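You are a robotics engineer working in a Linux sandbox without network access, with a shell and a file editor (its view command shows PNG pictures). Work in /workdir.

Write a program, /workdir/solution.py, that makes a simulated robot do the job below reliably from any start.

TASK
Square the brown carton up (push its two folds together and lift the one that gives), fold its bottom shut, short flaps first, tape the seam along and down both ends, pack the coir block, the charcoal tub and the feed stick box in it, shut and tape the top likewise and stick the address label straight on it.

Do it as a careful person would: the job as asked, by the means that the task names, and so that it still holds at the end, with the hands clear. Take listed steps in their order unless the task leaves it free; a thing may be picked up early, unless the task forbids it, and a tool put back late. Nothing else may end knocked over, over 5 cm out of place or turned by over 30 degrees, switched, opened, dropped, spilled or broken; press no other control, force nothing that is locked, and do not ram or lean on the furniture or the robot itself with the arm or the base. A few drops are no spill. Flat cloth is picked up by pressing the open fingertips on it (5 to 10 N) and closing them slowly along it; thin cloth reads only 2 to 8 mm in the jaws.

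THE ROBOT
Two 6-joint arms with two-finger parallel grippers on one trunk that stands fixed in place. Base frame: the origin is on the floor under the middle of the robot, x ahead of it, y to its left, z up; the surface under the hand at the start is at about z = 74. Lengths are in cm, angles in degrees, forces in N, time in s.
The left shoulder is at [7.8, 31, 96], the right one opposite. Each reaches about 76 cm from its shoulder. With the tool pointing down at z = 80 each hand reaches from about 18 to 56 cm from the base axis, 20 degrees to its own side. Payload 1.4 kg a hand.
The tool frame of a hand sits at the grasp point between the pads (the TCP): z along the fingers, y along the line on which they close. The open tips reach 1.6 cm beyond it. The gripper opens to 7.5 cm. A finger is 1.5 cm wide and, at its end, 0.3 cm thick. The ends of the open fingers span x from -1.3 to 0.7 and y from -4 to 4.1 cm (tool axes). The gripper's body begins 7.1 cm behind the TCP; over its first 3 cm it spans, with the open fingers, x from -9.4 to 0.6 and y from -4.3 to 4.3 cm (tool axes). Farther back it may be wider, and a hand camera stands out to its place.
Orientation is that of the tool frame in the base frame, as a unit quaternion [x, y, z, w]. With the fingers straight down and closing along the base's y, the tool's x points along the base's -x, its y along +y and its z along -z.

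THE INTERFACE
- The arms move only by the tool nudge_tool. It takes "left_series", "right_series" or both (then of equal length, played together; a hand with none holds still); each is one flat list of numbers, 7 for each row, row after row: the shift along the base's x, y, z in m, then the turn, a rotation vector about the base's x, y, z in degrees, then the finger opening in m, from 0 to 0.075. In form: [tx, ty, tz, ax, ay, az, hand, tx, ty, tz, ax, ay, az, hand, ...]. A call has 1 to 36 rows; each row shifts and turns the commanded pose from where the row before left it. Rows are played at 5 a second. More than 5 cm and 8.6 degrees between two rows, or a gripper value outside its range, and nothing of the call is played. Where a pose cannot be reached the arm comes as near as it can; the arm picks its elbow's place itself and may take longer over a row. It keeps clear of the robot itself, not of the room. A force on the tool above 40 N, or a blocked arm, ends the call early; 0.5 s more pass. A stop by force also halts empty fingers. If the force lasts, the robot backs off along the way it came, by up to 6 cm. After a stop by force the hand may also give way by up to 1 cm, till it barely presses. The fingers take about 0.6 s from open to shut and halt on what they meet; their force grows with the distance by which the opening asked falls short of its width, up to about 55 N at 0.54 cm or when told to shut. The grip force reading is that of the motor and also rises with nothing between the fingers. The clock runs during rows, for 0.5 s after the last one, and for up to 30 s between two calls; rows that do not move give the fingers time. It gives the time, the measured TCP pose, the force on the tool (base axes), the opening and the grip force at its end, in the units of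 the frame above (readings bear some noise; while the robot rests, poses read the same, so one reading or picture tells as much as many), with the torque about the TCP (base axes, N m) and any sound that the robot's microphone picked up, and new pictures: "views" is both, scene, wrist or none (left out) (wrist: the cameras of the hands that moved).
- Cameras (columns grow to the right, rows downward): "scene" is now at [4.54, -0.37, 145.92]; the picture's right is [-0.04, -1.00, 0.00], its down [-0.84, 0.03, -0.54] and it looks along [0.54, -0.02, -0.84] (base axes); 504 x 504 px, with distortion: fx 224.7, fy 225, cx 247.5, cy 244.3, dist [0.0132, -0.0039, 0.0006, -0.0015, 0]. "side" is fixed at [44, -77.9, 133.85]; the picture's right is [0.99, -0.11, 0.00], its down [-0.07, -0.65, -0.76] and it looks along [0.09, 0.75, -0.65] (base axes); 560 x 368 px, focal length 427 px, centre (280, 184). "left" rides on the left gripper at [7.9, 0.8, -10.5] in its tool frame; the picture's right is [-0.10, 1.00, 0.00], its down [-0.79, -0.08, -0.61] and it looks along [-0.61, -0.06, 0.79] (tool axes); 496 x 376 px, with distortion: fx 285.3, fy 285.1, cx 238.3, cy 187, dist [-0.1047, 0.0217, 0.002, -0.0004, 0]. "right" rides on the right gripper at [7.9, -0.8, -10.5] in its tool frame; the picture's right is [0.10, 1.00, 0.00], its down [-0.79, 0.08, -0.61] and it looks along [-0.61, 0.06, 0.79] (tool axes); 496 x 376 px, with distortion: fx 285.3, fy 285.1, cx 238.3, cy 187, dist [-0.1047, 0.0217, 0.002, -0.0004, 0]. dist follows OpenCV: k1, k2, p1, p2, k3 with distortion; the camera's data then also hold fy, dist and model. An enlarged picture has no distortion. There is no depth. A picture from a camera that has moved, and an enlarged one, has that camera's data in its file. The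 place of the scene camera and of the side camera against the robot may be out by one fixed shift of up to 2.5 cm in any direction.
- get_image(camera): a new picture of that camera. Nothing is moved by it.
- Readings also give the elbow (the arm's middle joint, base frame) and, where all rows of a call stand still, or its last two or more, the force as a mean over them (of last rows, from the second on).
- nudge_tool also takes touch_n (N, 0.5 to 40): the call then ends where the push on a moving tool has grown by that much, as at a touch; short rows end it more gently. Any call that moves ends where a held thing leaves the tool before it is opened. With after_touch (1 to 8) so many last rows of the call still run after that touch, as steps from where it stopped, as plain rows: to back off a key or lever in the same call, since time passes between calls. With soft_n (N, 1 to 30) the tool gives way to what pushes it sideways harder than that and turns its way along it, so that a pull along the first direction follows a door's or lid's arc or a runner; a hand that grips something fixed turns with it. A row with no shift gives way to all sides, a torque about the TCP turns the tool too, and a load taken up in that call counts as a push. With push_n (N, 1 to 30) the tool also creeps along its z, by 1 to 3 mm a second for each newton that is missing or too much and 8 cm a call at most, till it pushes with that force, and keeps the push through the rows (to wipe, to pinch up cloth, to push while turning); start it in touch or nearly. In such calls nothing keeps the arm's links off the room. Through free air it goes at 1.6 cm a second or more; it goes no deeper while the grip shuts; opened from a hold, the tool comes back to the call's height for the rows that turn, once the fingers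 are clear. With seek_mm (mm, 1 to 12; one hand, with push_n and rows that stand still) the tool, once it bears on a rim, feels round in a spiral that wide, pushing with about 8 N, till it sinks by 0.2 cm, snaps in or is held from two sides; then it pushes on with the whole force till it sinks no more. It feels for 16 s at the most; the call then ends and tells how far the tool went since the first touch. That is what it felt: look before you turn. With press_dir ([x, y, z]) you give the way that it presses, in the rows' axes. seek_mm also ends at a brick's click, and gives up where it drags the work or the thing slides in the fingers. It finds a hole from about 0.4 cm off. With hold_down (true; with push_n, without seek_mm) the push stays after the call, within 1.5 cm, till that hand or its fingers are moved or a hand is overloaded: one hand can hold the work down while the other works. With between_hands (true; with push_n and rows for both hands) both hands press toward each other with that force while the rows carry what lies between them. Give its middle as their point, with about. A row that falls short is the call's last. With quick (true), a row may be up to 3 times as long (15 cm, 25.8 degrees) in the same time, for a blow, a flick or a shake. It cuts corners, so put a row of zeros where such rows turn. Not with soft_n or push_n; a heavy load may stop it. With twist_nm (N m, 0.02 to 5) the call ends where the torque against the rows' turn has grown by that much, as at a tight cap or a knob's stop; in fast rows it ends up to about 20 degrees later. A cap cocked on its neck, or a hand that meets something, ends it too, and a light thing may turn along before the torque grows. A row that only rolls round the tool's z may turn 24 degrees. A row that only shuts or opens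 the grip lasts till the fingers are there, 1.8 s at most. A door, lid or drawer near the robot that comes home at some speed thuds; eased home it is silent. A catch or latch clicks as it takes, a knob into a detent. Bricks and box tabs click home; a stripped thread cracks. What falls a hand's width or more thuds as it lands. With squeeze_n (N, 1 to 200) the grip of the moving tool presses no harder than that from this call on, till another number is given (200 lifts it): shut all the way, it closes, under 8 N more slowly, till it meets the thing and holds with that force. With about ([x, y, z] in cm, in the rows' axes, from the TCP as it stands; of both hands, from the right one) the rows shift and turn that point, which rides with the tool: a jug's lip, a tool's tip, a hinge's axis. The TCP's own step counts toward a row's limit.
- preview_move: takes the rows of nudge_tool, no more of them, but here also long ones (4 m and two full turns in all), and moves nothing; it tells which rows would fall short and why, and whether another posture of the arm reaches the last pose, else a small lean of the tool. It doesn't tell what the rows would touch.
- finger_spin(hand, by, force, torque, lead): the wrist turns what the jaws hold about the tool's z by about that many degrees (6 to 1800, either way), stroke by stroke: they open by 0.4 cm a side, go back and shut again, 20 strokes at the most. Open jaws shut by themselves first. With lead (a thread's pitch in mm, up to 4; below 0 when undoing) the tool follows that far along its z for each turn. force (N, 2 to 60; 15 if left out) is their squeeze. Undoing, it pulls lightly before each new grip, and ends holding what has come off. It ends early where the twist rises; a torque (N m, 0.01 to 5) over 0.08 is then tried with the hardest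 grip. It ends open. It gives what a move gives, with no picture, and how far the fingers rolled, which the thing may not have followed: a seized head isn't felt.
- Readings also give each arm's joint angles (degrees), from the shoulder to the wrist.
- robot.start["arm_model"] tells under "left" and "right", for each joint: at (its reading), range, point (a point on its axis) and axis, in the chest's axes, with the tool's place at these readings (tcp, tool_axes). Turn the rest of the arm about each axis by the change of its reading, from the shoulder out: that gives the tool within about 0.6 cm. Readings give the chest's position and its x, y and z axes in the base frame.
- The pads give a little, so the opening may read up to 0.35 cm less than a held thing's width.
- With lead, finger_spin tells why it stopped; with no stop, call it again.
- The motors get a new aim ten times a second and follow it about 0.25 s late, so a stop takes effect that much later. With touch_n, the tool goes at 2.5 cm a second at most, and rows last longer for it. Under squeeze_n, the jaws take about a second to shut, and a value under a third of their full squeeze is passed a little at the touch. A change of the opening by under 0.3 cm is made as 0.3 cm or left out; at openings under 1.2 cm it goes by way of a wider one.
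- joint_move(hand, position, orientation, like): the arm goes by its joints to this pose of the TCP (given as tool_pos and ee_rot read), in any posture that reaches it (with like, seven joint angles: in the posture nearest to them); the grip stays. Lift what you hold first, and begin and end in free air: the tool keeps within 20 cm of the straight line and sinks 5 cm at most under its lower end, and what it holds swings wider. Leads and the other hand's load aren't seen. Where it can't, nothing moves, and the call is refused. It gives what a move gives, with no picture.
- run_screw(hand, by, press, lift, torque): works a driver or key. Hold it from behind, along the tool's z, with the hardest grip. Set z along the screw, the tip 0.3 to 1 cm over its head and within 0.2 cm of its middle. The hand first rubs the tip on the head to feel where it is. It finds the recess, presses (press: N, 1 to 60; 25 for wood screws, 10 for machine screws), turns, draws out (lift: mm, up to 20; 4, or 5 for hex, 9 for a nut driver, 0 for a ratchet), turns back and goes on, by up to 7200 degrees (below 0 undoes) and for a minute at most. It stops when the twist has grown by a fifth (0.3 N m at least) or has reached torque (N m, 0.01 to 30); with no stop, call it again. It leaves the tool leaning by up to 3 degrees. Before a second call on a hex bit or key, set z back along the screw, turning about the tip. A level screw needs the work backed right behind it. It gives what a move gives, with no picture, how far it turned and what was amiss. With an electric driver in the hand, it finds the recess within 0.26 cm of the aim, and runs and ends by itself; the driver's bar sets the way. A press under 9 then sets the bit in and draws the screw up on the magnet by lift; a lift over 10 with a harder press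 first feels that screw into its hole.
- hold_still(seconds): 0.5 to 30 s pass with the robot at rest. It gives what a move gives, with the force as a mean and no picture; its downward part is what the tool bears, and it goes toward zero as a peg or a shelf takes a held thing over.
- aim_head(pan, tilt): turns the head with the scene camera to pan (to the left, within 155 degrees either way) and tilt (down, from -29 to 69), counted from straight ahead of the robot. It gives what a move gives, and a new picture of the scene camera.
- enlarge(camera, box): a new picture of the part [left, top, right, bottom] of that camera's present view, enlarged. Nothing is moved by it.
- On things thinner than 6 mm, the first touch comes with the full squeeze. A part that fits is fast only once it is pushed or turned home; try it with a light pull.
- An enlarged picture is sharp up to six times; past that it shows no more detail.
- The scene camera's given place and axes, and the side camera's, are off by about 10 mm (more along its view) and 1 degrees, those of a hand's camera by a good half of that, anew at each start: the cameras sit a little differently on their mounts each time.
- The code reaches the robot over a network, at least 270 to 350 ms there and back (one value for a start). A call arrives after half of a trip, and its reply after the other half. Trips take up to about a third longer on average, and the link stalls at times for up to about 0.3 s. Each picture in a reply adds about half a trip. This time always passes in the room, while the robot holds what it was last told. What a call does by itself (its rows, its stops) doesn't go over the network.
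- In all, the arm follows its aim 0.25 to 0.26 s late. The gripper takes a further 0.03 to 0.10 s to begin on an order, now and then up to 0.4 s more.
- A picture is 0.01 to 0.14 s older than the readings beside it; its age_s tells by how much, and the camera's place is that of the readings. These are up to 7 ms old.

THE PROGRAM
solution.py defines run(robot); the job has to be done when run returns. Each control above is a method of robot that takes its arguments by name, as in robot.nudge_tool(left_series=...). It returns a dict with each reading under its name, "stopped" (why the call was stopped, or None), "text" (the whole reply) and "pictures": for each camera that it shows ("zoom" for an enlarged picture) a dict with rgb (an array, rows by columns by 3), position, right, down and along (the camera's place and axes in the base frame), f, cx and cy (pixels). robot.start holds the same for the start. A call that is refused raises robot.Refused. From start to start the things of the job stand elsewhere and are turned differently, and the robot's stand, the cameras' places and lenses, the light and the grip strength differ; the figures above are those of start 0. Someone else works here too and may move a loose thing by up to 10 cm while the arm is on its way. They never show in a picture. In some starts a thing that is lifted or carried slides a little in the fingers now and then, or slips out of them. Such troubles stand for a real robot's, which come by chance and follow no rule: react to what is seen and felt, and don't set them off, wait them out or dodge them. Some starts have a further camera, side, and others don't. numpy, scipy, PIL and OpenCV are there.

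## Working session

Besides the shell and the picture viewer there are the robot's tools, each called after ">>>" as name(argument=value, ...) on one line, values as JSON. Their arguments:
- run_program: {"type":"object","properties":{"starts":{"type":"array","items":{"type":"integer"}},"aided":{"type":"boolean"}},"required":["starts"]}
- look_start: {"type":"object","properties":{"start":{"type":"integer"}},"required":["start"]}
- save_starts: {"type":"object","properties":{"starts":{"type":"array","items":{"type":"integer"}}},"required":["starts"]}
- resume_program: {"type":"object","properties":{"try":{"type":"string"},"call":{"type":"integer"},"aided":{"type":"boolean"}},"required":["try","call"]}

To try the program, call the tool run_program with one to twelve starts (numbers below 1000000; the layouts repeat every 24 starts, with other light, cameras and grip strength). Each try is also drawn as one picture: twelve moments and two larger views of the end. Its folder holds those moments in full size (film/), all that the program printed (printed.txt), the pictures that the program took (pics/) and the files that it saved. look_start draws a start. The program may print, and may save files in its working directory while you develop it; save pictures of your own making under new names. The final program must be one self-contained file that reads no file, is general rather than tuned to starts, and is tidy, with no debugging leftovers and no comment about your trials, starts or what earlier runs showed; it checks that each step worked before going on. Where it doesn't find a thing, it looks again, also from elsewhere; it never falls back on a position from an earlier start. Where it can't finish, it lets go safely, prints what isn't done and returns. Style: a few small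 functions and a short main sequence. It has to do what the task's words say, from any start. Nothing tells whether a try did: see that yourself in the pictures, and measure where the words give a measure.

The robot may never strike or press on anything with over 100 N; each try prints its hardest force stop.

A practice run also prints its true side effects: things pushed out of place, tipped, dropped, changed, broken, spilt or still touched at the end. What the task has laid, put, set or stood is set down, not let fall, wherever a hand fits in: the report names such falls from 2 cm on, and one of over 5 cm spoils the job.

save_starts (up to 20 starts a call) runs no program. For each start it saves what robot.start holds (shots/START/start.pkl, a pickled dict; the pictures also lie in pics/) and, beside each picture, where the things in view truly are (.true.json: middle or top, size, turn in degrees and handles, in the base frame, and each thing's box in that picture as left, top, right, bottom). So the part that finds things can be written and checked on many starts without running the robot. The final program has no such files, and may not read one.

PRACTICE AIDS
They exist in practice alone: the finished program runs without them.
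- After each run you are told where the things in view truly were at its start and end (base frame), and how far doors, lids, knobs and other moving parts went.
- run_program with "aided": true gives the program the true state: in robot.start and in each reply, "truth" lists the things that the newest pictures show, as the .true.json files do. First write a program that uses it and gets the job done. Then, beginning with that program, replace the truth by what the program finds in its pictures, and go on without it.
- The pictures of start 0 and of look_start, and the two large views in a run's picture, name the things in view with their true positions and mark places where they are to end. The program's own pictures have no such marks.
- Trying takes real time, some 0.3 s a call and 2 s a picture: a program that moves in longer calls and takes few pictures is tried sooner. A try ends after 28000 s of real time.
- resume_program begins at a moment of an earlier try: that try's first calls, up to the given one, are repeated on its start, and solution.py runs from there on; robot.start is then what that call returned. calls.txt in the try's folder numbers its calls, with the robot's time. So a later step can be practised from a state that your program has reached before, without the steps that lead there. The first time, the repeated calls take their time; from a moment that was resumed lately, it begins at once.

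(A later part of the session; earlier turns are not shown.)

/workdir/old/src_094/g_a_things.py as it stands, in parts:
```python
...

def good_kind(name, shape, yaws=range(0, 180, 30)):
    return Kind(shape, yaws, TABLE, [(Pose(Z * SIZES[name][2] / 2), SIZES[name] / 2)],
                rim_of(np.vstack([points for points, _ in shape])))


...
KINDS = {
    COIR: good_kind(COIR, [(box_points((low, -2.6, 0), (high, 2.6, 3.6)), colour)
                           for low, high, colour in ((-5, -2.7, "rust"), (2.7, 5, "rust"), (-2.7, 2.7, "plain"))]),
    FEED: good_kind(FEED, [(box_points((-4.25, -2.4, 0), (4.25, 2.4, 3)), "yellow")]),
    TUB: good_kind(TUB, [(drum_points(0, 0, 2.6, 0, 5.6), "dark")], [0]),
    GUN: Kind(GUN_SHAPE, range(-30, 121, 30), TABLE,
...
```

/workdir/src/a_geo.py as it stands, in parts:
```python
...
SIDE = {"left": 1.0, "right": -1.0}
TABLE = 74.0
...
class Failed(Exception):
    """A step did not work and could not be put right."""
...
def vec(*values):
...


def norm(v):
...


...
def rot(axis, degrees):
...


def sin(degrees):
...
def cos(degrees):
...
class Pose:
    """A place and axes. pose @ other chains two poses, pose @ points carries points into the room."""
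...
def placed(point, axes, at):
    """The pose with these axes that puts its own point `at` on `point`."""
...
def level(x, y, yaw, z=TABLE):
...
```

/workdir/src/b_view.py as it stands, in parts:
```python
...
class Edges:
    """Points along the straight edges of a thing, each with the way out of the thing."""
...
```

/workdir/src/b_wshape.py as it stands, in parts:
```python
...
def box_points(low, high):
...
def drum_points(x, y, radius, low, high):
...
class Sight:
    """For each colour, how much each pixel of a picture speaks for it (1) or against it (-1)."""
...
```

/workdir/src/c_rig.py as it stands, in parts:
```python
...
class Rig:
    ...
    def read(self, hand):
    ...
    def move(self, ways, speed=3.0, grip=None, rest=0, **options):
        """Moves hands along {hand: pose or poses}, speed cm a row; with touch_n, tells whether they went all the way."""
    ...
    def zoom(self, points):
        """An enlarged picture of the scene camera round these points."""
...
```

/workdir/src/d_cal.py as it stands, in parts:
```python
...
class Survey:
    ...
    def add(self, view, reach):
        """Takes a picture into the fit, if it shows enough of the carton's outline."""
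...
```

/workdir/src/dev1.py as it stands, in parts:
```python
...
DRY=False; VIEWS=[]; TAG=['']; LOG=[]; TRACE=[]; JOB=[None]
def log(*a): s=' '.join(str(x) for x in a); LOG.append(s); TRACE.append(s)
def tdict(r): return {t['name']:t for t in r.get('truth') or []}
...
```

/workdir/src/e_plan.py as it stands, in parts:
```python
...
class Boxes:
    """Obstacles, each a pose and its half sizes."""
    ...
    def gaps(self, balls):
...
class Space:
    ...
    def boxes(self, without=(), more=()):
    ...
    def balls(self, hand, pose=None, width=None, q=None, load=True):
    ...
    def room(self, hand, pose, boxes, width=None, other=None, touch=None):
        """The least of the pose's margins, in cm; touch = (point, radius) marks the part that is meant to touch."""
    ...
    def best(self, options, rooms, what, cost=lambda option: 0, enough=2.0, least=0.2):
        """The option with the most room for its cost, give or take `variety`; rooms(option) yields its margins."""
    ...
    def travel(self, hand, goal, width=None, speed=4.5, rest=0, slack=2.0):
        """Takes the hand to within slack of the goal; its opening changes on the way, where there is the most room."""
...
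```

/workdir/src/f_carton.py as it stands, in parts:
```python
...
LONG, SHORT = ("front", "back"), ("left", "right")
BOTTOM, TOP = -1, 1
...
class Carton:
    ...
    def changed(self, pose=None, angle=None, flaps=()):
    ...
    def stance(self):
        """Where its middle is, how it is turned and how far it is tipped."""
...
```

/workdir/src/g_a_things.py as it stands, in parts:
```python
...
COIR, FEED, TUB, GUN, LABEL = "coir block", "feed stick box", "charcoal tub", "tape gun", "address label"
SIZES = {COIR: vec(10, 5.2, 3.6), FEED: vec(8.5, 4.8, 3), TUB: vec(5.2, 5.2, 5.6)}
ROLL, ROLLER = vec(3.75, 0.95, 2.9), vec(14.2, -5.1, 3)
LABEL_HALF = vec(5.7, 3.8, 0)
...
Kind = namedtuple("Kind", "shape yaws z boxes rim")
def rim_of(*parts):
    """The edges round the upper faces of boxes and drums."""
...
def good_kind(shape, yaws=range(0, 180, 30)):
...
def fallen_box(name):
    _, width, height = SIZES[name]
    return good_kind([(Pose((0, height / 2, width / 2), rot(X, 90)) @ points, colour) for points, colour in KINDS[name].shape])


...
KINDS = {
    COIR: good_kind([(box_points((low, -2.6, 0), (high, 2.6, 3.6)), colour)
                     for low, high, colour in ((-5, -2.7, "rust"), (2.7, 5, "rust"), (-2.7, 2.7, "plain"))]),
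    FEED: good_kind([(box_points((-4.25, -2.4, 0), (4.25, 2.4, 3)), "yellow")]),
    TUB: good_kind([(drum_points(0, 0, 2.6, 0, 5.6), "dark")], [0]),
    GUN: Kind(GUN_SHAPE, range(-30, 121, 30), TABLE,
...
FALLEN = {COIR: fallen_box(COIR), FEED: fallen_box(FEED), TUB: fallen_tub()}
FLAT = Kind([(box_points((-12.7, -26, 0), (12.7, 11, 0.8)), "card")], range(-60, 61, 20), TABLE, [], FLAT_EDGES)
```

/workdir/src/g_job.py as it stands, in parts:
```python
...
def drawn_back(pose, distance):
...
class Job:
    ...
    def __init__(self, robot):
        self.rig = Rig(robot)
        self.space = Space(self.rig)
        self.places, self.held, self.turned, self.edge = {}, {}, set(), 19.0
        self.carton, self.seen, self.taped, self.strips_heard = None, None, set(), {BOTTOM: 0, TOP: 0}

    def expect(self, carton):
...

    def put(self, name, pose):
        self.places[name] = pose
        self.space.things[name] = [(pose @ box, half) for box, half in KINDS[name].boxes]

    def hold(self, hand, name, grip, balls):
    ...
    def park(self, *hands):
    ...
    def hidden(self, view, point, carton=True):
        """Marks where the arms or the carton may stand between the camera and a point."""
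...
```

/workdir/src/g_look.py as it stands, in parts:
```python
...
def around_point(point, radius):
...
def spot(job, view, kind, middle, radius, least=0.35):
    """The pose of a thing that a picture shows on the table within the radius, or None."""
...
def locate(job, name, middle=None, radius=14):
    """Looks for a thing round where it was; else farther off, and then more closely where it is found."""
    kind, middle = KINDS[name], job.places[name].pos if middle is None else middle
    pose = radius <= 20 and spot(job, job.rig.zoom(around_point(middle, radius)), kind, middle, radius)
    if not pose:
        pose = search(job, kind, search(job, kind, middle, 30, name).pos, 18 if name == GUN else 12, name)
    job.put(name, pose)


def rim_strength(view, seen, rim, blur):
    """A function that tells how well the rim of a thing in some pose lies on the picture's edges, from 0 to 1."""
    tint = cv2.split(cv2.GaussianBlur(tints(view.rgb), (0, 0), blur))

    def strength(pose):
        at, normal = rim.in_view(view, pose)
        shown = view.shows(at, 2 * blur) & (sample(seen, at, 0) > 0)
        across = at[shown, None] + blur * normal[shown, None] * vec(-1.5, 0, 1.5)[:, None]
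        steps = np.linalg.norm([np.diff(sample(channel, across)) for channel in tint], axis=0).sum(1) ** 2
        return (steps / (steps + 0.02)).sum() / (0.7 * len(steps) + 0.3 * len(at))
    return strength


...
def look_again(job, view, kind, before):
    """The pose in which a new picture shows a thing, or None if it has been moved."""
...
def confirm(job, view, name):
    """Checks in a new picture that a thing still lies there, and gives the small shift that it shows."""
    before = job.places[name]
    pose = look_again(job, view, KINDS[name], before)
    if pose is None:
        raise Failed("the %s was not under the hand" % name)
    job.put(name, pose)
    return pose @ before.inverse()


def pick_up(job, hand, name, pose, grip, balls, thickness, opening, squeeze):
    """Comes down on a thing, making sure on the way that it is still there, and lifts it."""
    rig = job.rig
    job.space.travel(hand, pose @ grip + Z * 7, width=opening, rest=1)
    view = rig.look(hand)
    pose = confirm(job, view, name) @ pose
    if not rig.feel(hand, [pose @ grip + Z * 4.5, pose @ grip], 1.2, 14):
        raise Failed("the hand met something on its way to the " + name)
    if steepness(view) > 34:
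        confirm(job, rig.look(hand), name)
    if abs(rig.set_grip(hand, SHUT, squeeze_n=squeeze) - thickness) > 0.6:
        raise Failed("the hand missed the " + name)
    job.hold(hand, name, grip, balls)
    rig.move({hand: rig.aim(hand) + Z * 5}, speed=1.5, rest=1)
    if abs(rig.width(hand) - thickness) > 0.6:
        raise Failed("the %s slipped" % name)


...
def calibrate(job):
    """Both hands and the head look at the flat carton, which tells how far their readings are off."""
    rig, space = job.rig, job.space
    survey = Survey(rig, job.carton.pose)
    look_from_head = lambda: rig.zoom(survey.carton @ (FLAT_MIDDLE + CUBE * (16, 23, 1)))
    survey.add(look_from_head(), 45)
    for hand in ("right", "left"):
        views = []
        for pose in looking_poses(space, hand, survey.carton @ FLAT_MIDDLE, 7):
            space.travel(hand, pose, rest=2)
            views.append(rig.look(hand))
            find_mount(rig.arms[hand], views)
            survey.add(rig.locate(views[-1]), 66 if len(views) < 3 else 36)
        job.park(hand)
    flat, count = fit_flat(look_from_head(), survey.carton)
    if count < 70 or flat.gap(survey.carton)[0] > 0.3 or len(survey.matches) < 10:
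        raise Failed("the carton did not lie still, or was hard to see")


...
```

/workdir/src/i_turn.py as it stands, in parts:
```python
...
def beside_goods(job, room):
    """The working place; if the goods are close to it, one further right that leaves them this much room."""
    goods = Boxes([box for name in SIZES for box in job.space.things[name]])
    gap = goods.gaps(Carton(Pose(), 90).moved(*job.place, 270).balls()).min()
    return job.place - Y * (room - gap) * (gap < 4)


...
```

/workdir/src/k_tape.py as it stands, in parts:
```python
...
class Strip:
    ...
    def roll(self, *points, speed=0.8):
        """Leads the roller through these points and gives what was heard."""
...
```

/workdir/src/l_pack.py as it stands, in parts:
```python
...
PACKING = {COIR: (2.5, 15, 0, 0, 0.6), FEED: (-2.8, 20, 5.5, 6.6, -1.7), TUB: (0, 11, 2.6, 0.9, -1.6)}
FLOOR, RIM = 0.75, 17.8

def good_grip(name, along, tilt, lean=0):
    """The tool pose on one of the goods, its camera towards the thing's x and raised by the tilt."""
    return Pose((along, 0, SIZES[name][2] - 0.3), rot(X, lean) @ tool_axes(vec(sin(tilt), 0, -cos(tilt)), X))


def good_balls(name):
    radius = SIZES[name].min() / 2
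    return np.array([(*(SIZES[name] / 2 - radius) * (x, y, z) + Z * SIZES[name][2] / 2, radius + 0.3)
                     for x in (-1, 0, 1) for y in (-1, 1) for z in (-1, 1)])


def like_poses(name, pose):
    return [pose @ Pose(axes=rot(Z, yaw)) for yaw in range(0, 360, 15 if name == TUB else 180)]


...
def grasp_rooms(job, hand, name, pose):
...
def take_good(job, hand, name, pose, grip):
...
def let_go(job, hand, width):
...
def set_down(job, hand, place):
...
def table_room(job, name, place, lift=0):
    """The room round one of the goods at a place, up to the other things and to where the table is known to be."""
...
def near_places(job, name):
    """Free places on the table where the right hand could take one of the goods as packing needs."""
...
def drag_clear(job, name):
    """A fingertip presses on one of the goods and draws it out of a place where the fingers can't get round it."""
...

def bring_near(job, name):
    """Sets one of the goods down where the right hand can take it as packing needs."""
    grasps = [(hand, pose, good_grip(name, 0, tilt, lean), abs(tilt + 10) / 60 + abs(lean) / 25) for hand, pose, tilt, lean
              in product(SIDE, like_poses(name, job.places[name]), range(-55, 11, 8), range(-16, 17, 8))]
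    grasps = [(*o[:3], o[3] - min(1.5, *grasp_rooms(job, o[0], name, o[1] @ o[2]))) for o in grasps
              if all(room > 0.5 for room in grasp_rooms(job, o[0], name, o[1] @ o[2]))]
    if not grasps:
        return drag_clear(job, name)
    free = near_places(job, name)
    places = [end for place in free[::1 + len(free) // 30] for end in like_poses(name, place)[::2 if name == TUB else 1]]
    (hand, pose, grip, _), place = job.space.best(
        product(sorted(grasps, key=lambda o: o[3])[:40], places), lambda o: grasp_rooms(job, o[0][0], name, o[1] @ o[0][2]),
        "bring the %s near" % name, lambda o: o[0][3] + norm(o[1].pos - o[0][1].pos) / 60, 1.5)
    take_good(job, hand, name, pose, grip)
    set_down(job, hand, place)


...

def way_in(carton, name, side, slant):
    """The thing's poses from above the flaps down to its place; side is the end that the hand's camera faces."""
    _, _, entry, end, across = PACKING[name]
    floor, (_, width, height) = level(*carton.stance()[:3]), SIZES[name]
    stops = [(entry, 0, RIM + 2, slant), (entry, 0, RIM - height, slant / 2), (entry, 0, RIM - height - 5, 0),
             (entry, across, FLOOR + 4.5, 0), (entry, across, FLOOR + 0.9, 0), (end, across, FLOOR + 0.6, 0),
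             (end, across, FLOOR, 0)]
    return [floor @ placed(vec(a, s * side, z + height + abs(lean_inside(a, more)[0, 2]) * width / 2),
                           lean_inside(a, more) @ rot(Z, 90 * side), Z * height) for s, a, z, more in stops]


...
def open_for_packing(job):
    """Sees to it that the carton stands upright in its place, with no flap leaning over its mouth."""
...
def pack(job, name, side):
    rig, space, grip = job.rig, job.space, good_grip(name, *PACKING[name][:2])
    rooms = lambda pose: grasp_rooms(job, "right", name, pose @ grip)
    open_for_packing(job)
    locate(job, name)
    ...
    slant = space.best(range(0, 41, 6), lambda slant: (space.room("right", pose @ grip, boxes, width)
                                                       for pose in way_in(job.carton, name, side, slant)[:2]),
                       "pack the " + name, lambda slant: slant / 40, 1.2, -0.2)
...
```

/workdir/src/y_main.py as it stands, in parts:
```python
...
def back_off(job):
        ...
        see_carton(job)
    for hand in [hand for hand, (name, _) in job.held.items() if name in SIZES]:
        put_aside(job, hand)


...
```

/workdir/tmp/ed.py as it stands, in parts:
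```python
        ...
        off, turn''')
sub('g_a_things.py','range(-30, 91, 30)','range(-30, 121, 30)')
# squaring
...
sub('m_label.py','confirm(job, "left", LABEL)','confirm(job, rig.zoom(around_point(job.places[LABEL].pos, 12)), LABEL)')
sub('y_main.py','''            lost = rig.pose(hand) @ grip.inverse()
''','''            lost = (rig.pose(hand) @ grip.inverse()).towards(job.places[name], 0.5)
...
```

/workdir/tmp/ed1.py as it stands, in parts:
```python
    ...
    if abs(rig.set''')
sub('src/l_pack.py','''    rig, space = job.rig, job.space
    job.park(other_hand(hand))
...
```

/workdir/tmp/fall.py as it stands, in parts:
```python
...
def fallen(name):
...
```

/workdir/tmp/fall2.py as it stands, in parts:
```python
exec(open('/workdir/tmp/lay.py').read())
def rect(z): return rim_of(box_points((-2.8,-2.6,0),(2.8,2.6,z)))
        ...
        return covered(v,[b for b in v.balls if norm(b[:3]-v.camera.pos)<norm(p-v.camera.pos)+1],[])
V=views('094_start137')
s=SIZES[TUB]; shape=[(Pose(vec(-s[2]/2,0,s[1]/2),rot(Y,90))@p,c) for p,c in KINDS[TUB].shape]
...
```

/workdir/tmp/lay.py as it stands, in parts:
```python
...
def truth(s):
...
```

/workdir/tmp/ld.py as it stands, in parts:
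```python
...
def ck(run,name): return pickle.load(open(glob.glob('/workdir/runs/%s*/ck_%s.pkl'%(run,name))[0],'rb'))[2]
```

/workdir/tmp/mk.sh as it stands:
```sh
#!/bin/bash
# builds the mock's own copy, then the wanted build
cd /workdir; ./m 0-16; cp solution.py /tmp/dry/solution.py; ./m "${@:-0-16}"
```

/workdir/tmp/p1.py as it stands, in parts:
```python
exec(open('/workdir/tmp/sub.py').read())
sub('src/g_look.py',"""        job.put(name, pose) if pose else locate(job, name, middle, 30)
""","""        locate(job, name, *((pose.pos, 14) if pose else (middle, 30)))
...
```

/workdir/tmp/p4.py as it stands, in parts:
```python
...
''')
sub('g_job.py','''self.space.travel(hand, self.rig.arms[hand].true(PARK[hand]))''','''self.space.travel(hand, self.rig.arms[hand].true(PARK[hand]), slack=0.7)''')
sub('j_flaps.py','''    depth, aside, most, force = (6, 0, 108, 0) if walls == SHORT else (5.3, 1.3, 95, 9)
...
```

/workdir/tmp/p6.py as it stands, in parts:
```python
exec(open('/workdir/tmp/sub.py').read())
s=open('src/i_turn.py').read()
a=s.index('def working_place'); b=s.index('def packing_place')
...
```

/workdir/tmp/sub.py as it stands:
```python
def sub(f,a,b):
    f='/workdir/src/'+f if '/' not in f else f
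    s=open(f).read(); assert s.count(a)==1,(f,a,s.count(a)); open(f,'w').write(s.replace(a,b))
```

```bash
cd /workdir; cp old/src_094/g_a_things.py src/; python - <<'E'
exec(open('/workdir/tmp/sub.py').read())
import re
sub('g_a_things.py','''SIZES = {COIR: vec(10, 5.2, 3.6), FEED: vec(8.5, 4.8, 3), TUB: vec(5.2, 5.2, 5.6)}
''','''GOODS = COIR, FEED, TUB
''')
sub('g_a_things.py','''def good_kind(name, shape, yaws=range(0, 180, 30)):
    return Kind(shape, yaws, TABLE, [(Pose(Z * SIZES[name][2] / 2), SIZES[name] / 2)],
                rim_of(np.vstack([points for points, _ in shape])))
''','''def good_kind(size, shape, yaws=range(0, 180, 30)):
    return Kind(shape, yaws, TABLE, [(Pose(Z * size[2] / 2), vec(*size) / 2)],
                rim_of(np.vstack([points for points, _ in shape])))


def coir_kind(width, height):
    parts = (-5, -2.7, "rust"), (2.7, 5, "rust"), (-2.7, 2.7, "plain")
    return good_kind((10, width, height), [(box_points((low, -width / 2, 0), (high, width / 2, height)), colour)
                                           for low, high, colour in parts])


def feed_kind(width, height):
    return good_kind((8.5, width, height), [(box_points((-4.25, -width / 2, 0), (4.25, width / 2, height)), "yellow")])


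def lying_tub_kind():
    kind = good_kind((5.6, 5.2, 5.2), [(Pose(Z * 2.6, rot(Y, 90)) @ drum_points(0, 0, 2.6, -2.8, 2.8), "dark")])
    loop = np.array([(2.8 * end, 2.6 * end * cos(a), 2.6 + 2.6 * sin(a)) for end in (1, -1) for a in range(0, 181, 45)])
    return kind._replace(rim=Edges([(a, b, a + b - 5.2 * Z) for a, b in zip(loop, np.roll(loop, -1, 0))]))
''')
sub('g_a_things.py','''    COIR: good_kind(COIR, [(box_points((low, -2.6, 0), (high, 2.6, 3.6)), colour)
                           for low, high, colour in ((-5, -2.7, "rust"), (2.7, 5, "rust"), (-2.7, 2.7, "plain"))]),
    FEED: good_kind(FEED, [(box_points((-4.25, -2.4, 0), (4.25, 2.4, 3)), "yellow")]),
    TUB: good_kind(TUB, [''','''    COIR: coir_kind(5.2, 3.6),
    FEED: feed_kind(4.8, 3),
    TUB: good_kind((5.2, 5.2, 5.6), [''')
sub('g_a_things.py','''FLAT = Kind(''','''FALLEN = {COIR: coir_kind(3.6, 5.2), FEED: feed_kind(3, 4.8), TUB: lying_tub_kind()}
FLAT = Kind(''')
sub('i_turn.py','for name in SIZES','for name in GOODS')
sub('y_main.py','if name in SIZES','if name in GOODS')
sub('g_job.py','''        self.places, self.held, self.turned, self.edge = {}, {}, set(), 19.0
''','''        self.places, self.held, self.turned, self.fallen, self.edge = {}, {}, set(), set(), 19.0
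''')
sub('g_job.py','''    def put(self, name, pose):
        self.places[name] = pose
        self.space.things[name] = [(pose @ box, half) for box, half in KINDS[name].boxes]
''','''    def kind(self, name):
        return (FALLEN if name in self.fallen else KINDS)[name]

    def size(self, name):
        """The length, width and height of one of the goods as it lies."""
        return 2 * self.kind(name).boxes[0][1]

    def put(self, name, pose):
        self.places[name] = pose
        self.space.things[name] = [(pose @ box, half) for box, half in self.kind(name).boxes]
''')
sub('g_look.py','kind, middle = KINDS[name], job.places','kind, middle = job.kind(name), job.places')
sub('g_look.py','look_again(job, view, KINDS[name], before)','look_again(job, view, job.kind(name), before)')
sub('g_look.py','''def rim_strength(view''','''def locate_good(job, name):
    """Looks for one of the goods, and at whether it lies as it should or has fallen on its side."""
    locate(job, name)
    middle, other = job.places[name].pos, (KINDS if name in job.fallen else FALLEN)[name]
    view = job.rig.zoom(around_point(middle, 12))
    quality = Sight(view, job.hidden(view, middle)).quality(job.kind(name).shape, job.places[name])
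    pose = spot(job, view, other, middle, 4, max(0.5, quality + 0.08))
    if pose:
        job.fallen ^= {name}
        job.put(name, pose)


def rim_strength(view''')
sub('g_look.py','''        raise Failed("the hand missed the " + name)
''','''        job.fallen ^= {name} & {COIR, FEED}  # from some sides a box looks the same whichever way it lies
        raise Failed("the hand missed the " + name)
''')
s=open('/workdir/src/l_pack.py').read()
s=s.replace('SIZES[name]','job.size(name)')
for f in('good_grip','good_balls','like_poses','opening'): s=re.sub(r'\b%s\((name|COIR)'%f,r'%s(job, \1'%f,s)
s=s.replace('def way_in(carton, name','def way_in(job, name').replace('way_in(job.carton, name','way_in(job, name').replace('level(*carton.stance()[:3]), job.size','level(*job.carton.stance()[:3]), job.size')
open('/workdir/src/l_pack.py','w').write(s)
sub('l_pack.py','''    return Pose((along, 0, job.size(name)[2] - 0.3), rot(X, lean)''','''    height = 3.1 if is_rolling(job, name) else job.size(name)[2] - 0.3
    return Pose((along, 0, height), rot(X, lean)''')
sub('l_pack.py','''def good_grip(job''','''def is_rolling(job, name):
    """A tub that has fallen on its side is taken lower down, and packed as it lies."""
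    return name == TUB and name in job.fallen


def good_grip(job''')
sub('l_pack.py','''    radius = job.size(name).min() / 2
    return np.array([(*(job.size(name) / 2 - radius) * (x, y, z) + Z * job.size(name)[2] / 2, radius + 0.3)
''','''    half = job.size(name) / 2
    return np.array([(*(half - half.min()) * (x, y, z) + Z * half[2], half.min() + 0.3)
''')
sub('l_pack.py','''    return [pose @ Pose(axes=rot(Z, yaw)) for yaw in range(0, 360, 15 if name == TUB else 180)]
''','''    step = 90 if is_rolling(job, name) else 15 if name == TUB else 180
    return [pose @ Pose(axes=rot(Z, yaw)) for yaw in range(0, 360, step)]
''')
sub('l_pack.py','''def bring_near(job, name):
    """Sets one of the goods down where the right hand can take it as packing needs."""
    grasps = [(hand, pose, good_grip(job, name, 0, tilt, lean), abs(tilt + 10) / 60 + abs(lean) / 25) for hand, pose, tilt, lean
              in product(SIDE, like_poses(job, name, job.places[name]), range(-55, 11, 8), range(-16, 17, 8))]
    grasps = [(*o[:3], o[3] - min(1.5, *grasp_rooms(job, o[0], name, o[1] @ o[2]))) for o in grasps
              if all(room > 0.5 for room in grasp_rooms(job, o[0], name, o[1] @ o[2]))]
    if not grasps:
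        return drag_clear(job, name)
    free = near_places(job, name)
    places = [end for place in free[::1 + len(free) // 30] for end in like_poses(job, name, place)[::2 if name == TUB else 1]]
    (hand, pose, grip, _), place = job.space.best(
        product(sorted(grasps, key=lambda o: o[3])[:40], places), lambda o: grasp_rooms(job, o[0][0], name, o[1] @ o[0][2]),
        "bring the %s near" % name, lambda o: o[0][3] + norm(o[1].pos - o[0][1].pos) / 60, 1.5)
    take_good(job, hand, name, pose, grip)
    set_down(job, hand, place)
''','''def free_grasps(job, name):
    """The best ways of taking one of the goods from where it lies: hand, the thing's pose, grip and cost."""
    ways = product(SIDE, like_poses(job, name, job.places[name]), range(-55, 11, 8), range(-16, 17, 8))
    grasps = [(hand, pose, good_grip(job, name, 0, tilt, lean), abs(tilt + 10) / 60 + abs(lean) / 25)
              for hand, pose, tilt, lean in ways]
    grasps = [(*o[:3], o[3] - min(1.5, *grasp_rooms(job, o[0], name, o[1] @ o[2]))) for o in grasps
              if all(room > 0.5 for room in grasp_rooms(job, o[0], name, o[1] @ o[2]))]
    return sorted(grasps, key=lambda o: o[3])[:40]


def bring_near(job, name):
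    """Sets one of the goods down where the right hand can take it as packing needs."""
    grasps = free_grasps(job, name)
    if not grasps:
        return drag_clear(job, name)
    free, step = near_places(job, name), 2 if name == TUB and name not in job.fallen else 1
    places = [end for place in free[::1 + len(free) // 30] for end in like_poses(job, name, place)[::step]]
    (hand, pose, grip, _), place = job.space.best(
        product(grasps, places), lambda o: grasp_rooms(job, o[0][0], name, o[1] @ o[0][2]),
        "bring the %s near" % name, lambda o: o[0][3] + norm(o[1].pos - o[0][1].pos) / 60, 1.5)
    take_good(job, hand, name, pose, grip)
    set_down(job, hand, place)


def lay_flat(job, name):
    """Takes a box that has fallen on its narrow side and leans it past its balance, down on to its broad one."""
    rig, (_, width, height), grasps = job.rig, job.size(name), free_grasps(job, name)
    if not grasps:
        return drag_clear(job, name)
    leaning = lambda place, side, angle: place @ placed(Y * side * width / 2, rot(X, -side * angle), Y * side * width / 2)

    def rooms(o):
        (hand, pose, grip, _), shift, side = o
        yield min(table_room(job, name, pose @ Pose(Y * side * across) + shift) for across in (0, height)) + 0.5
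        yield from grasp_rooms(job, hand, name, pose @ grip + shift)
        for back in (0, 6):
            yield next(grasp_rooms(job, hand, name, drawn_back(leaning(pose + shift, side, 50) @ grip, back)))
    shifts = [vec(x, y, 0) for x, y in product(range(-12, 13, 3), repeat=2)]
    (hand, pose, grip, _), shift, side = job.space.best(product(grasps, shifts, (1, -1)), rooms, "lay the %s flat" % name,
                                                        lambda o: o[0][3] + norm(o[1]) / 30, 1.5)
    take_good(job, hand, name, pose, grip)
    job.space.travel(hand, pose @ grip + shift + Z * 5, speed=3)
    way = [leaning(pose + shift, side, angle) @ grip + Z * 0.2 for angle in range(0, 51, 10)]
    rig.move({hand: way}, speed=1, rest=1)
    let_go(job, hand, width + 2)
    job.fallen.remove(name)
    job.put(name, pose @ Pose(Y * side * (width + height) / 2) + shift)
    rig.move({hand: drawn_back(way[-1], 6)}, speed=1)
    job.park(hand)
    locate_good(job, name)


def make_ready(job, name):
    """Gives the pose in which the right hand is to take one of the goods, which may first have to be moved for it."""
    locate_good(job, name)
    for attempt in range(3):
        if name in job.fallen and name != TUB:
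            lay_flat(job, name)
    if name in job.fallen and name != TUB:
        raise Failed("the %s does not lie flat" % name)
    rooms = lambda pose: grasp_rooms(job, "right", name, pose @ good_grip(job, name, *PACKING[name][:2]))
    for enough in (1, 0.6, 0.3):
        if max(min(rooms(pose)) for pose in like_poses(job, name, job.places[name])) < enough:
            bring_near(job, name)
    return job.space.best(like_poses(job, name, job.places[name]), rooms, "take the " + name)
''')
sub('l_pack.py','''    rig, space, grip = job.rig, job.space, good_grip(job, name, *PACKING[name][:2])
    rooms = lambda pose: grasp_rooms(job, "right", name, pose @ grip)
    open_for_packing(job)
    locate(job, name)
    for enough in (1, 0.6, 0.3):
        if max(min(rooms(pose)) for pose in like_poses(job, name, job.places[name])) < enough:
            bring_near(job, name)
    pose = space.best(like_poses(job, name, job.places[name]), rooms, "take the " + name)
''','''    rig, space = job.rig, job.space
    open_for_packing(job)
    pose = make_ready(job, name)
    grip = good_grip(job, name, *PACKING[name][:2])
''')
sub('l_pack.py','''    _, _, entry, end, across = PACKING[name]
''','''    entry, end, across = PACKING[name][2:] - Z * 0.8 * is_rolling(job, name)
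''')
E
grep -n "def placed" -A4 src/a_geo.py; python tmp/final.py; sed -n 1,45p src/harness.py | cut -c1-200
```

```text
114:def placed(point, axes, at):
115-    """The pose with these axes that puts its own point `at` on `point`."""
116-    return Pose(point - axes @ at, axes)
117-
118-
local unused on_strip ['_angle']
2603 lines; longest 125 ; over 125: 0

import pickle as _pk, traceback as _tb, types as _ty
class _Count:
    def __init__(s,robot,n,start): s._r=robot; s.n=n; s.start=start; s.Refused=robot.Refused
    def __getattr__(s,name):
        def call(**kw):
            s.n+=1; return getattr(s._r,name)(**kw)
        return call
def _reg():
    m=_ty.ModuleType('sol'); _sys.modules['sol']=m
    for k,v in list(globals().items()):
        if isinstance(v,type) and v.__module__ in(__name__,'builtins','sol') and k[0].isupper() and k!='Rotation':
            try: v.__module__='sol'; setattr(m,k,v)
            except TypeError: pass
def run(robot):
    _reg(); t0=time.time()
    if _RESUME:
        n,start,job=_pk.load(open(_RESUME,'rb')); r=_Count(robot,n,start); job.rig.robot=r; job.rig.state=robot.start if 'left_tool_pos' in robot.start else job.rig.state
    else:
        r=_Count(robot,0,robot.start); job=Job(r)
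    if LABEL in job.places: _put(job,LABEL,job.places[LABEL])
    JOB[0]=job; end='ok'; k=-1
    globals()['print']=log
    try:
        for k in range(_FIRST,_LAST+1):
            what,step,*args=STEPS[k]; TAG[0]=str(k)
            if _ONCE: globals()[step.__name__](job,*args)
            elif not attempt(job,globals()[step.__name__],*args): raise Failed('gave up')
            job.rig.robot=None; _pk.dump((r.n,r.start,job),open('ck_%d.pkl'%k,'wb')); job.rig.robot=r
            log('-- %d %s done, call %d, t %.0f, real %.0f'%(k,what,r.n,job.rig.state['t'],time.time()-t0))
        if 'extra' in globals(): extra(job)
    except Exception as e:
        end='FAILED %r'%e; log(_tb.format_exc()[-700:])
    del globals()['print']
    if not DRY: _pk.dump(VIEWS,open('views.pkl','wb'))
    open('log.txt','w').write('\n'.join(LOG)+'\n'); open('trace.txt','w').write('\n'.join(TRACE)+'\n')
    print('step',k,end,'troubles',sum(l.startswith('Trouble') for l in LOG),'real %.0f'%(time.time()-t0))
```

```bash
cd /workdir; python - <<'E'
exec(open('/workdir/tmp/sub.py').read())
sub('l_pack.py','''    entry, end, across = PACKING[name][2:] - Z * 0.8 * is_rolling(job, name)
''','''    _, _, entry, end, across = PACKING[name]
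    across -= 0.8 * is_rolling(job, name)
''')
E
tmp/mk.sh 0-16; cat > tmp/fall3.py <<'E'
exec(open('/workdir/tmp/lay.py').read())
for run in ('094_start137','094_start128','094_start141'):
    job=ck(run,9); job.fallen=set(); S=job.space
    job.expect(job.carton.changed(flaps={k:0 for k in product(LONG+SHORT,[TOP])},angle=90))
    floor=level(*job.carton.stance()[:3]); B=Boxes(job.carton.boxes())
    coir=Boxes([(floor@Pose((4.5,0,FLOOR+1.8)),vec(2.6,5,1.8))])
    for name,side,f in((COIR,1,0),(FEED,-1,0),(TUB,1,0),(TUB,1,1)):
        job.fallen={name} if f else set()
        g=good_grip(job,name,*PACKING[name][:2]); w=job.size(name)[1]+0.9
        o=[]
        for p in way_in(job,name,side,0):
            b=S.balls('right',p@g,w); G=B.gaps(b); o.append('%.1f@%d'%(G.min(),G.argmin())+('(c%.1f)'%coir.gaps(b).min() if name==TUB else ''))
        print(run,name[:4],f,' '.join(o))
E
python tmp/fall3.py; grep -n "^WIDTH\|^LENGTH\|WIDTH.*=.*LENGTH\|LENGTH,.*=" src/*.py
```

```text
094_start137 coir 0 5.7@18 2.4@33 1.4@30 1.9@30 0.8@52 0.5@52 0.1@52
094_start137 feed 0 5.6@1 2.3@16 1.6@13 0.3@13 -0.1@55 0.3@13 0.3@13
094_start137 char 0 7.1@18(c19.7) 2.8@33(c12.4) 1.4@30(c7.5) 0.2@30(c5.0) 0.2@30(c1.4) 0.2@30(c1.1) 0.2@30(c0.5)
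094_start137 char 1 5.7@1(c17.5) 2.1@33(c10.6) 1.7@30(c5.7) -0.4@30(c2.7) -0.4@30(c0.7) -0.4@52(c0.6) -0.8@52(c0.6)
094_start128 coir 0 5.7@18 2.4@33 1.4@30 1.9@30 0.4@52 0.1@52 -0.3@52
094_start128 feed 0 5.6@1 2.3@16 1.6@13 0.3@13 -0.1@55 0.3@13 0.3@13
094_start128 char 0 7.1@18(c19.7) 2.8@33(c12.4) 1.4@30(c7.5) 0.2@30(c5.0) 0.2@30(c1.4) 0.2@30(c1.1) 0.2@30(c0.5)
094_start128 char 1 5.7@1(c17.5) 2.1@33(c10.6) 1.7@30(c5.7) -0.4@30(c2.7) -0.4@30(c0.7) -0.7@52(c0.6) -1.2@52(c0.6)
094_start141 coir 0 5.7@18 2.4@33 1.4@30 1.9@30 -0.2@52 -0.5@52 -1.0@52
094_start141 feed 0 5.6@1 2.3@16 1.6@13 0.3@13 -0.1@55 0.3@13 0.3@13
094_start141 char 0 7.1@18(c19.7) 2.8@33(c12.4) 1.4@30(c7.5) 0.2@30(c5.0) 0.2@30(c1.4) 0.2@30(c1.1) 0.2@30(c0.5)
094_start141 char 1 5.7@1(c17.5) 2.1@33(c10.6) 1.7@30(c5.7) -0.4@30(c2.7) -0.4@30(c0.7) -1.2@52(c0.6) -1.7@52(c0.6)
src/f_carton.py:4:LENGTH, WIDTH, HEIGHT, CARD = 22.0, 15.0, 10.2, 0.3
```

```bash
cd /workdir; sed -i 's/across -= 0.8 \* is_rolling/across -= 0.4 * is_rolling/' src/l_pack.py; tmp/mk.sh 0-16; python tmp/fall3.py | grep "char 1"; cat m; cat >> tmp/e.py <<'E'

TOPPLE=set(GOODS) if 'TOPPLE_ON' in globals() else set()
def topple(job,name):
    """practice set-up only: lays one of the goods on its side with the hand"""
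    rig=job.rig; locate(job,name); _,w,h=job.size(name); G=[g for g in free_grasps(job,name)]
    ang=68 if name!=TUB else 62
    leaning=lambda place,side,a: place@placed(Y*side*w/2,rot(X,-side*a),Y*side*w/2)
    if name!=TUB:
        ang=75
    def rooms(o):
        (hand,pose,grip,_),shift,side=o
        yield min(table_room(job,name,pose@Pose(Y*side*a)+shift) for a in(0,h+1))
        yield from grasp_rooms(job,hand,name,pose@grip+shift)
        for back in(0,6):
            p=drawn_back(leaning(pose+shift,side,ang)@grip,back)
            yield job.space.room(hand,p,job.space.boxes([name,'table']),w+2)
            yield job.space.room(hand,p,job.space.boxes([name]),w+0.5)+0.3
    shifts=[vec(x,y,0) for x,y in product(range(-12,13,3),repeat=2)]
    (hand,pose,grip,_),shift,side=job.space.best(product(G,shifts,(1,-1)),rooms,'topple',lambda o:o[0][3]+norm(o[1])/30,1.0)
    take_good(job,hand,name,pose,grip)
    job.space.travel(hand,pose@grip+shift+Z*5,speed=3)
    way=[leaning(pose+shift,side,a)@grip+Z*0.2 for a in np.linspace(0,ang,8)]
    rig.move({hand:way},speed=1,rest=1); let_go(job,hand,w+1)
    job.put(name,pose@Pose(Y*side*(w+h)/2)+shift)
    rig.move({hand:drawn_back(way[-1],6)},speed=1); job.park(hand)
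    log('  toppled',name,tdict(rig.state).get(name,{}).get('tilt'))
_pack=pack
def pack(job,name,side):
    if name in TOPPLE:
        open_for_packing(job)
        try: topple(job,name)
        except NoWay: log('  not toppled',name)
        else:
            if DRY: job.fallen.add(name); job.put(name,job.places[name]@level(0,0,90*(name==TUB),0))
        TOPPLE.discard(name)
    _pack(job,name,side)
_lg=locate_good
def locate_good(job,name):
    if DRY: return
    _lg(job,name); t=VIEWS[-1].truth.get(name,{}); log('    good',name[:4],'fallen' if name in job.fallen else 'flat','truth tilt',t.get('tilt'),t.get('centre'),job.places[name])
E
sed -i '1i TOPPLE_ON=1' tmp/e.py; tmp/mk.sh 0-16; for s in 11 17; do timeout 280 python tmp/dry.py $s +v +noise > /tmp/d$s.out 2>&1 & done; wait; for s in 11 17; do head -1 /tmp/d$s.out; grep -A40 "^-- 7" /tmp/d$s.out | grep -B40 "^-- 10\|Error" | cut -c1-150; done
```

```text
094_start137 char 1 5.7@1(c17.5) 2.1@33(c10.6) 1.7@30(c5.7) -0.0@30(c2.7) -0.0@30(c0.3) -0.3@52(c0.3) -0.7@52(c0.1)
094_start128 char 1 5.7@1(c17.5) 2.1@33(c10.6) 1.7@30(c5.7) -0.0@30(c2.7) -0.0@30(c0.3) -0.6@52(c0.3) -1.0@52(c0.1)
094_start141 char 1 5.7@1(c17.5) 2.1@33(c10.6) 1.7@30(c5.7) -0.0@30(c2.7) -0.0@30(c0.3) -1.1@52(c0.3) -1.6@52(c0.1)
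#!/usr/bin/env python3
"""m FIRST-LAST [RUN] [+once] : builds solution.py = src/[a-y]_*.py + dev1 + tmp/e.py + harness; with RUN resumes from its ck_(FIRST-1)"""
import sys,glob,os,pickle,pickletools
os.chdir('/workdir'); fl=[x for x in sys.argv[1:] if x[0]=='+']; a=[x for x in sys.argv[1:] if x[0]!='+']
src=''.join(open(f).read() for f in sorted(glob.glob('src/[a-y]_*.py'))+['src/dev1.py','tmp/e.py'])
res=None; first,last=map(int,a[0].split('-'))
if len(a)>1:
    runs=[r for r in sorted(glob.glob('/workdir/runs/'+(a[1] if '_' in a[1] else a[1]+'*'))) if os.path.exists(r+'/ck_%d.pkl'%(first-1))]
    res=runs[-1]+'/ck_%d.pkl'%(first-1)
    n=next(arg for op,arg,_ in pickletools.genops(open(res,'rb')) if op.name.startswith('BININT'))
    print('resume',os.path.basename(runs[-1]),'call',n)
open('solution.py','w').write(src+'\n_FIRST,_LAST=%d,%d\n_RESUME=%r\n_ONCE=%r\n'%(first,last,res,'+once' in fl)+open('src/harness.py').read())
compile(open('solution.py').read(),'solution.py','exec')
11 step 16 ok troubles 0 real 68
-- 7 turn the carton upright done, call 185, t 463, real 29
   no topple left P(40.1,-0.9,74.0;177) P(0.0,0.0,3.3;-2) -1.1 [ -6. -12.   0.] -1 [-1.06 -0.1  -0.91 -0.02  0.16 -1.03 -0.73]
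   no topple right P(40.1,-0.9,74.0;177) P(0.0,0.0,3.3;0) -1.42 [-9. -3.  0.] 1 [ 1.02  0.13  2.36 -0.69 -0.39 -1.24 -0.94]
  not toppled coir block
   > bring the coir block near left P(40.1,-0.9,74.0;177) P(0.0,0.0,3.3;0) -1.45 P(38.5,0.0,74.0;120) room 2.6 0s
   > take the coir block P(38.5,0.0,74.0;120) room 1.8 0s
   > pack the coir block 0 room 2.4 0s
-- 8 pack the coir block done, call 209, t 513, real 37
   no topple left P(41.3,8.9,74.0;144) P(0.0,0.0,2.7;-8) -0.56 [ 0. -6.  0.] -1 [4.17 0.76 3.67 3.87 0.07 4.02 1.67]
   no topple left P(41.3,8.9,74.0;144) P(0.0,0.0,2.7;-5) -0.83 [-3. -6.  0.] -1 [1.36 1.24 5.45 3.25 0.01 3.52 2.02]
  not toppled feed stick box
   > bring the feed stick box near left P(41.3,8.9,74.0;144) P(0.0,0.0,2.7;0) -1.42 P(42.5,10.0,74.0;160) room 2.2 0s
   > take the feed stick box P(42.5,10.0,74.0;-20) room 1.7 0s
   > pack the feed stick box 0 room 0.9 0s
-- 9 pack the feed stick box done, call 230, t 563, real 46
   > topple left P(29.0,4.2,74.0;144) P(0.0,0.0,5.3;0) -1.45 [0. 0. 0.] -1 room 1.6 0s
  toppled charcoal tub None
   > take the charcoal tub P(32.2,8.6,74.0;-36) room 2.5 0s
   > pack the charcoal tub 0 room 2.1 0s
-- 10 pack the charcoal tub done, call 251, t 614, real 50
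17 step 16 ok troubles 0 real 68
-- 7 turn the carton upright done, call 198, t 487, real 28
   no topple left P(24.4,11.3,74.0;-155) P(0.0,0.0,3.3;1) -0.86 [ 12. -12.   0.] -1 [-0.05  0.58  1.32 -1.92 -2.31 -1.35 -0.61]
   no topple left P(24.4,11.3,74.0;-155) P(0.0,0.0,3.3;0) -0.47 [12.  9.  0.] -1 [-1.46 -2.33  0.36  2.85 -0.4   4.08  1.13]
  not toppled coir block
   > bring the coir block near left P(24.4,11.3,74.0;-155) P(0.0,0.0,3.3;1) -0.86 P(25.5,8.0,74.0;100) room 2.4 0s
   > take the coir block P(25.5,8.0,74.0;-80) room 1.8 0s
   > pack the coir block 0 room 2.4 0s
-- 8 pack the coir block done, call 222, t 543, real 33
   no topple left P(34.4,12.4,74.0;88) P(0.0,0.0,2.7;2) -0.17 [-9.  0.  0.] 1 [-0.89  1.68  2.89 -0.37 -0.07 -0.45 -0.15]
   no topple right P(34.4,12.4,74.0;-92) P(0.0,0.0,2.7;5) 0.16 [-9. -6.  0.] -1 [-0.89  2.01  3.25 -1.09 -0.79 -0.22  0.08]
  not toppled feed stick box
   > bring the feed stick box near left P(34.4,12.4,74.0;88) P(0.0,0.0,2.7;0) -0.3 P(29.5,10.0,74.0;120) room 1.8 0s
   > take the feed stick box P(29.5,10.0,74.0;120) room 2.3 0s
   > pack the feed stick box 0 room 0.9 0s
-- 9 pack the feed stick box done, call 244, t 600, real 40
   no topple left P(22.7,22.4,74.0;107) P(0.0,0.0,5.3;2) -1.1 [12.  3.  0.] 1 [-0.31  2.71  6.35 -0.62 -0.32 -1.17 -0.87]
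   no topple right P(22.7,22.4,74.0;-43) P(0.0,0.0,5.3;0) -0.85 [  3. -12.   0.] -1 [-1.2   4.47  6.03 -0.19  0.11 -0.03  0.27]
  not toppled charcoal tub
   > bring the charcoal tub near left P(22.7,22.4,74.0;107) P(0.0,0.0,5.3;0) -1.32 P(25.5,12.0,74.0;-130) room 2.2 0s
   DRY: load 12 edge+2 from [23. 22. 84.] to [26. 12. 85.]
   > take the charcoal tub P(25.5,12.0,74.0;140) room 3.5 0s
   > pack the charcoal tub 0 room 2.5 0s
-- 10 pack the charcoal tub done, call 264, t 651, real 54
```

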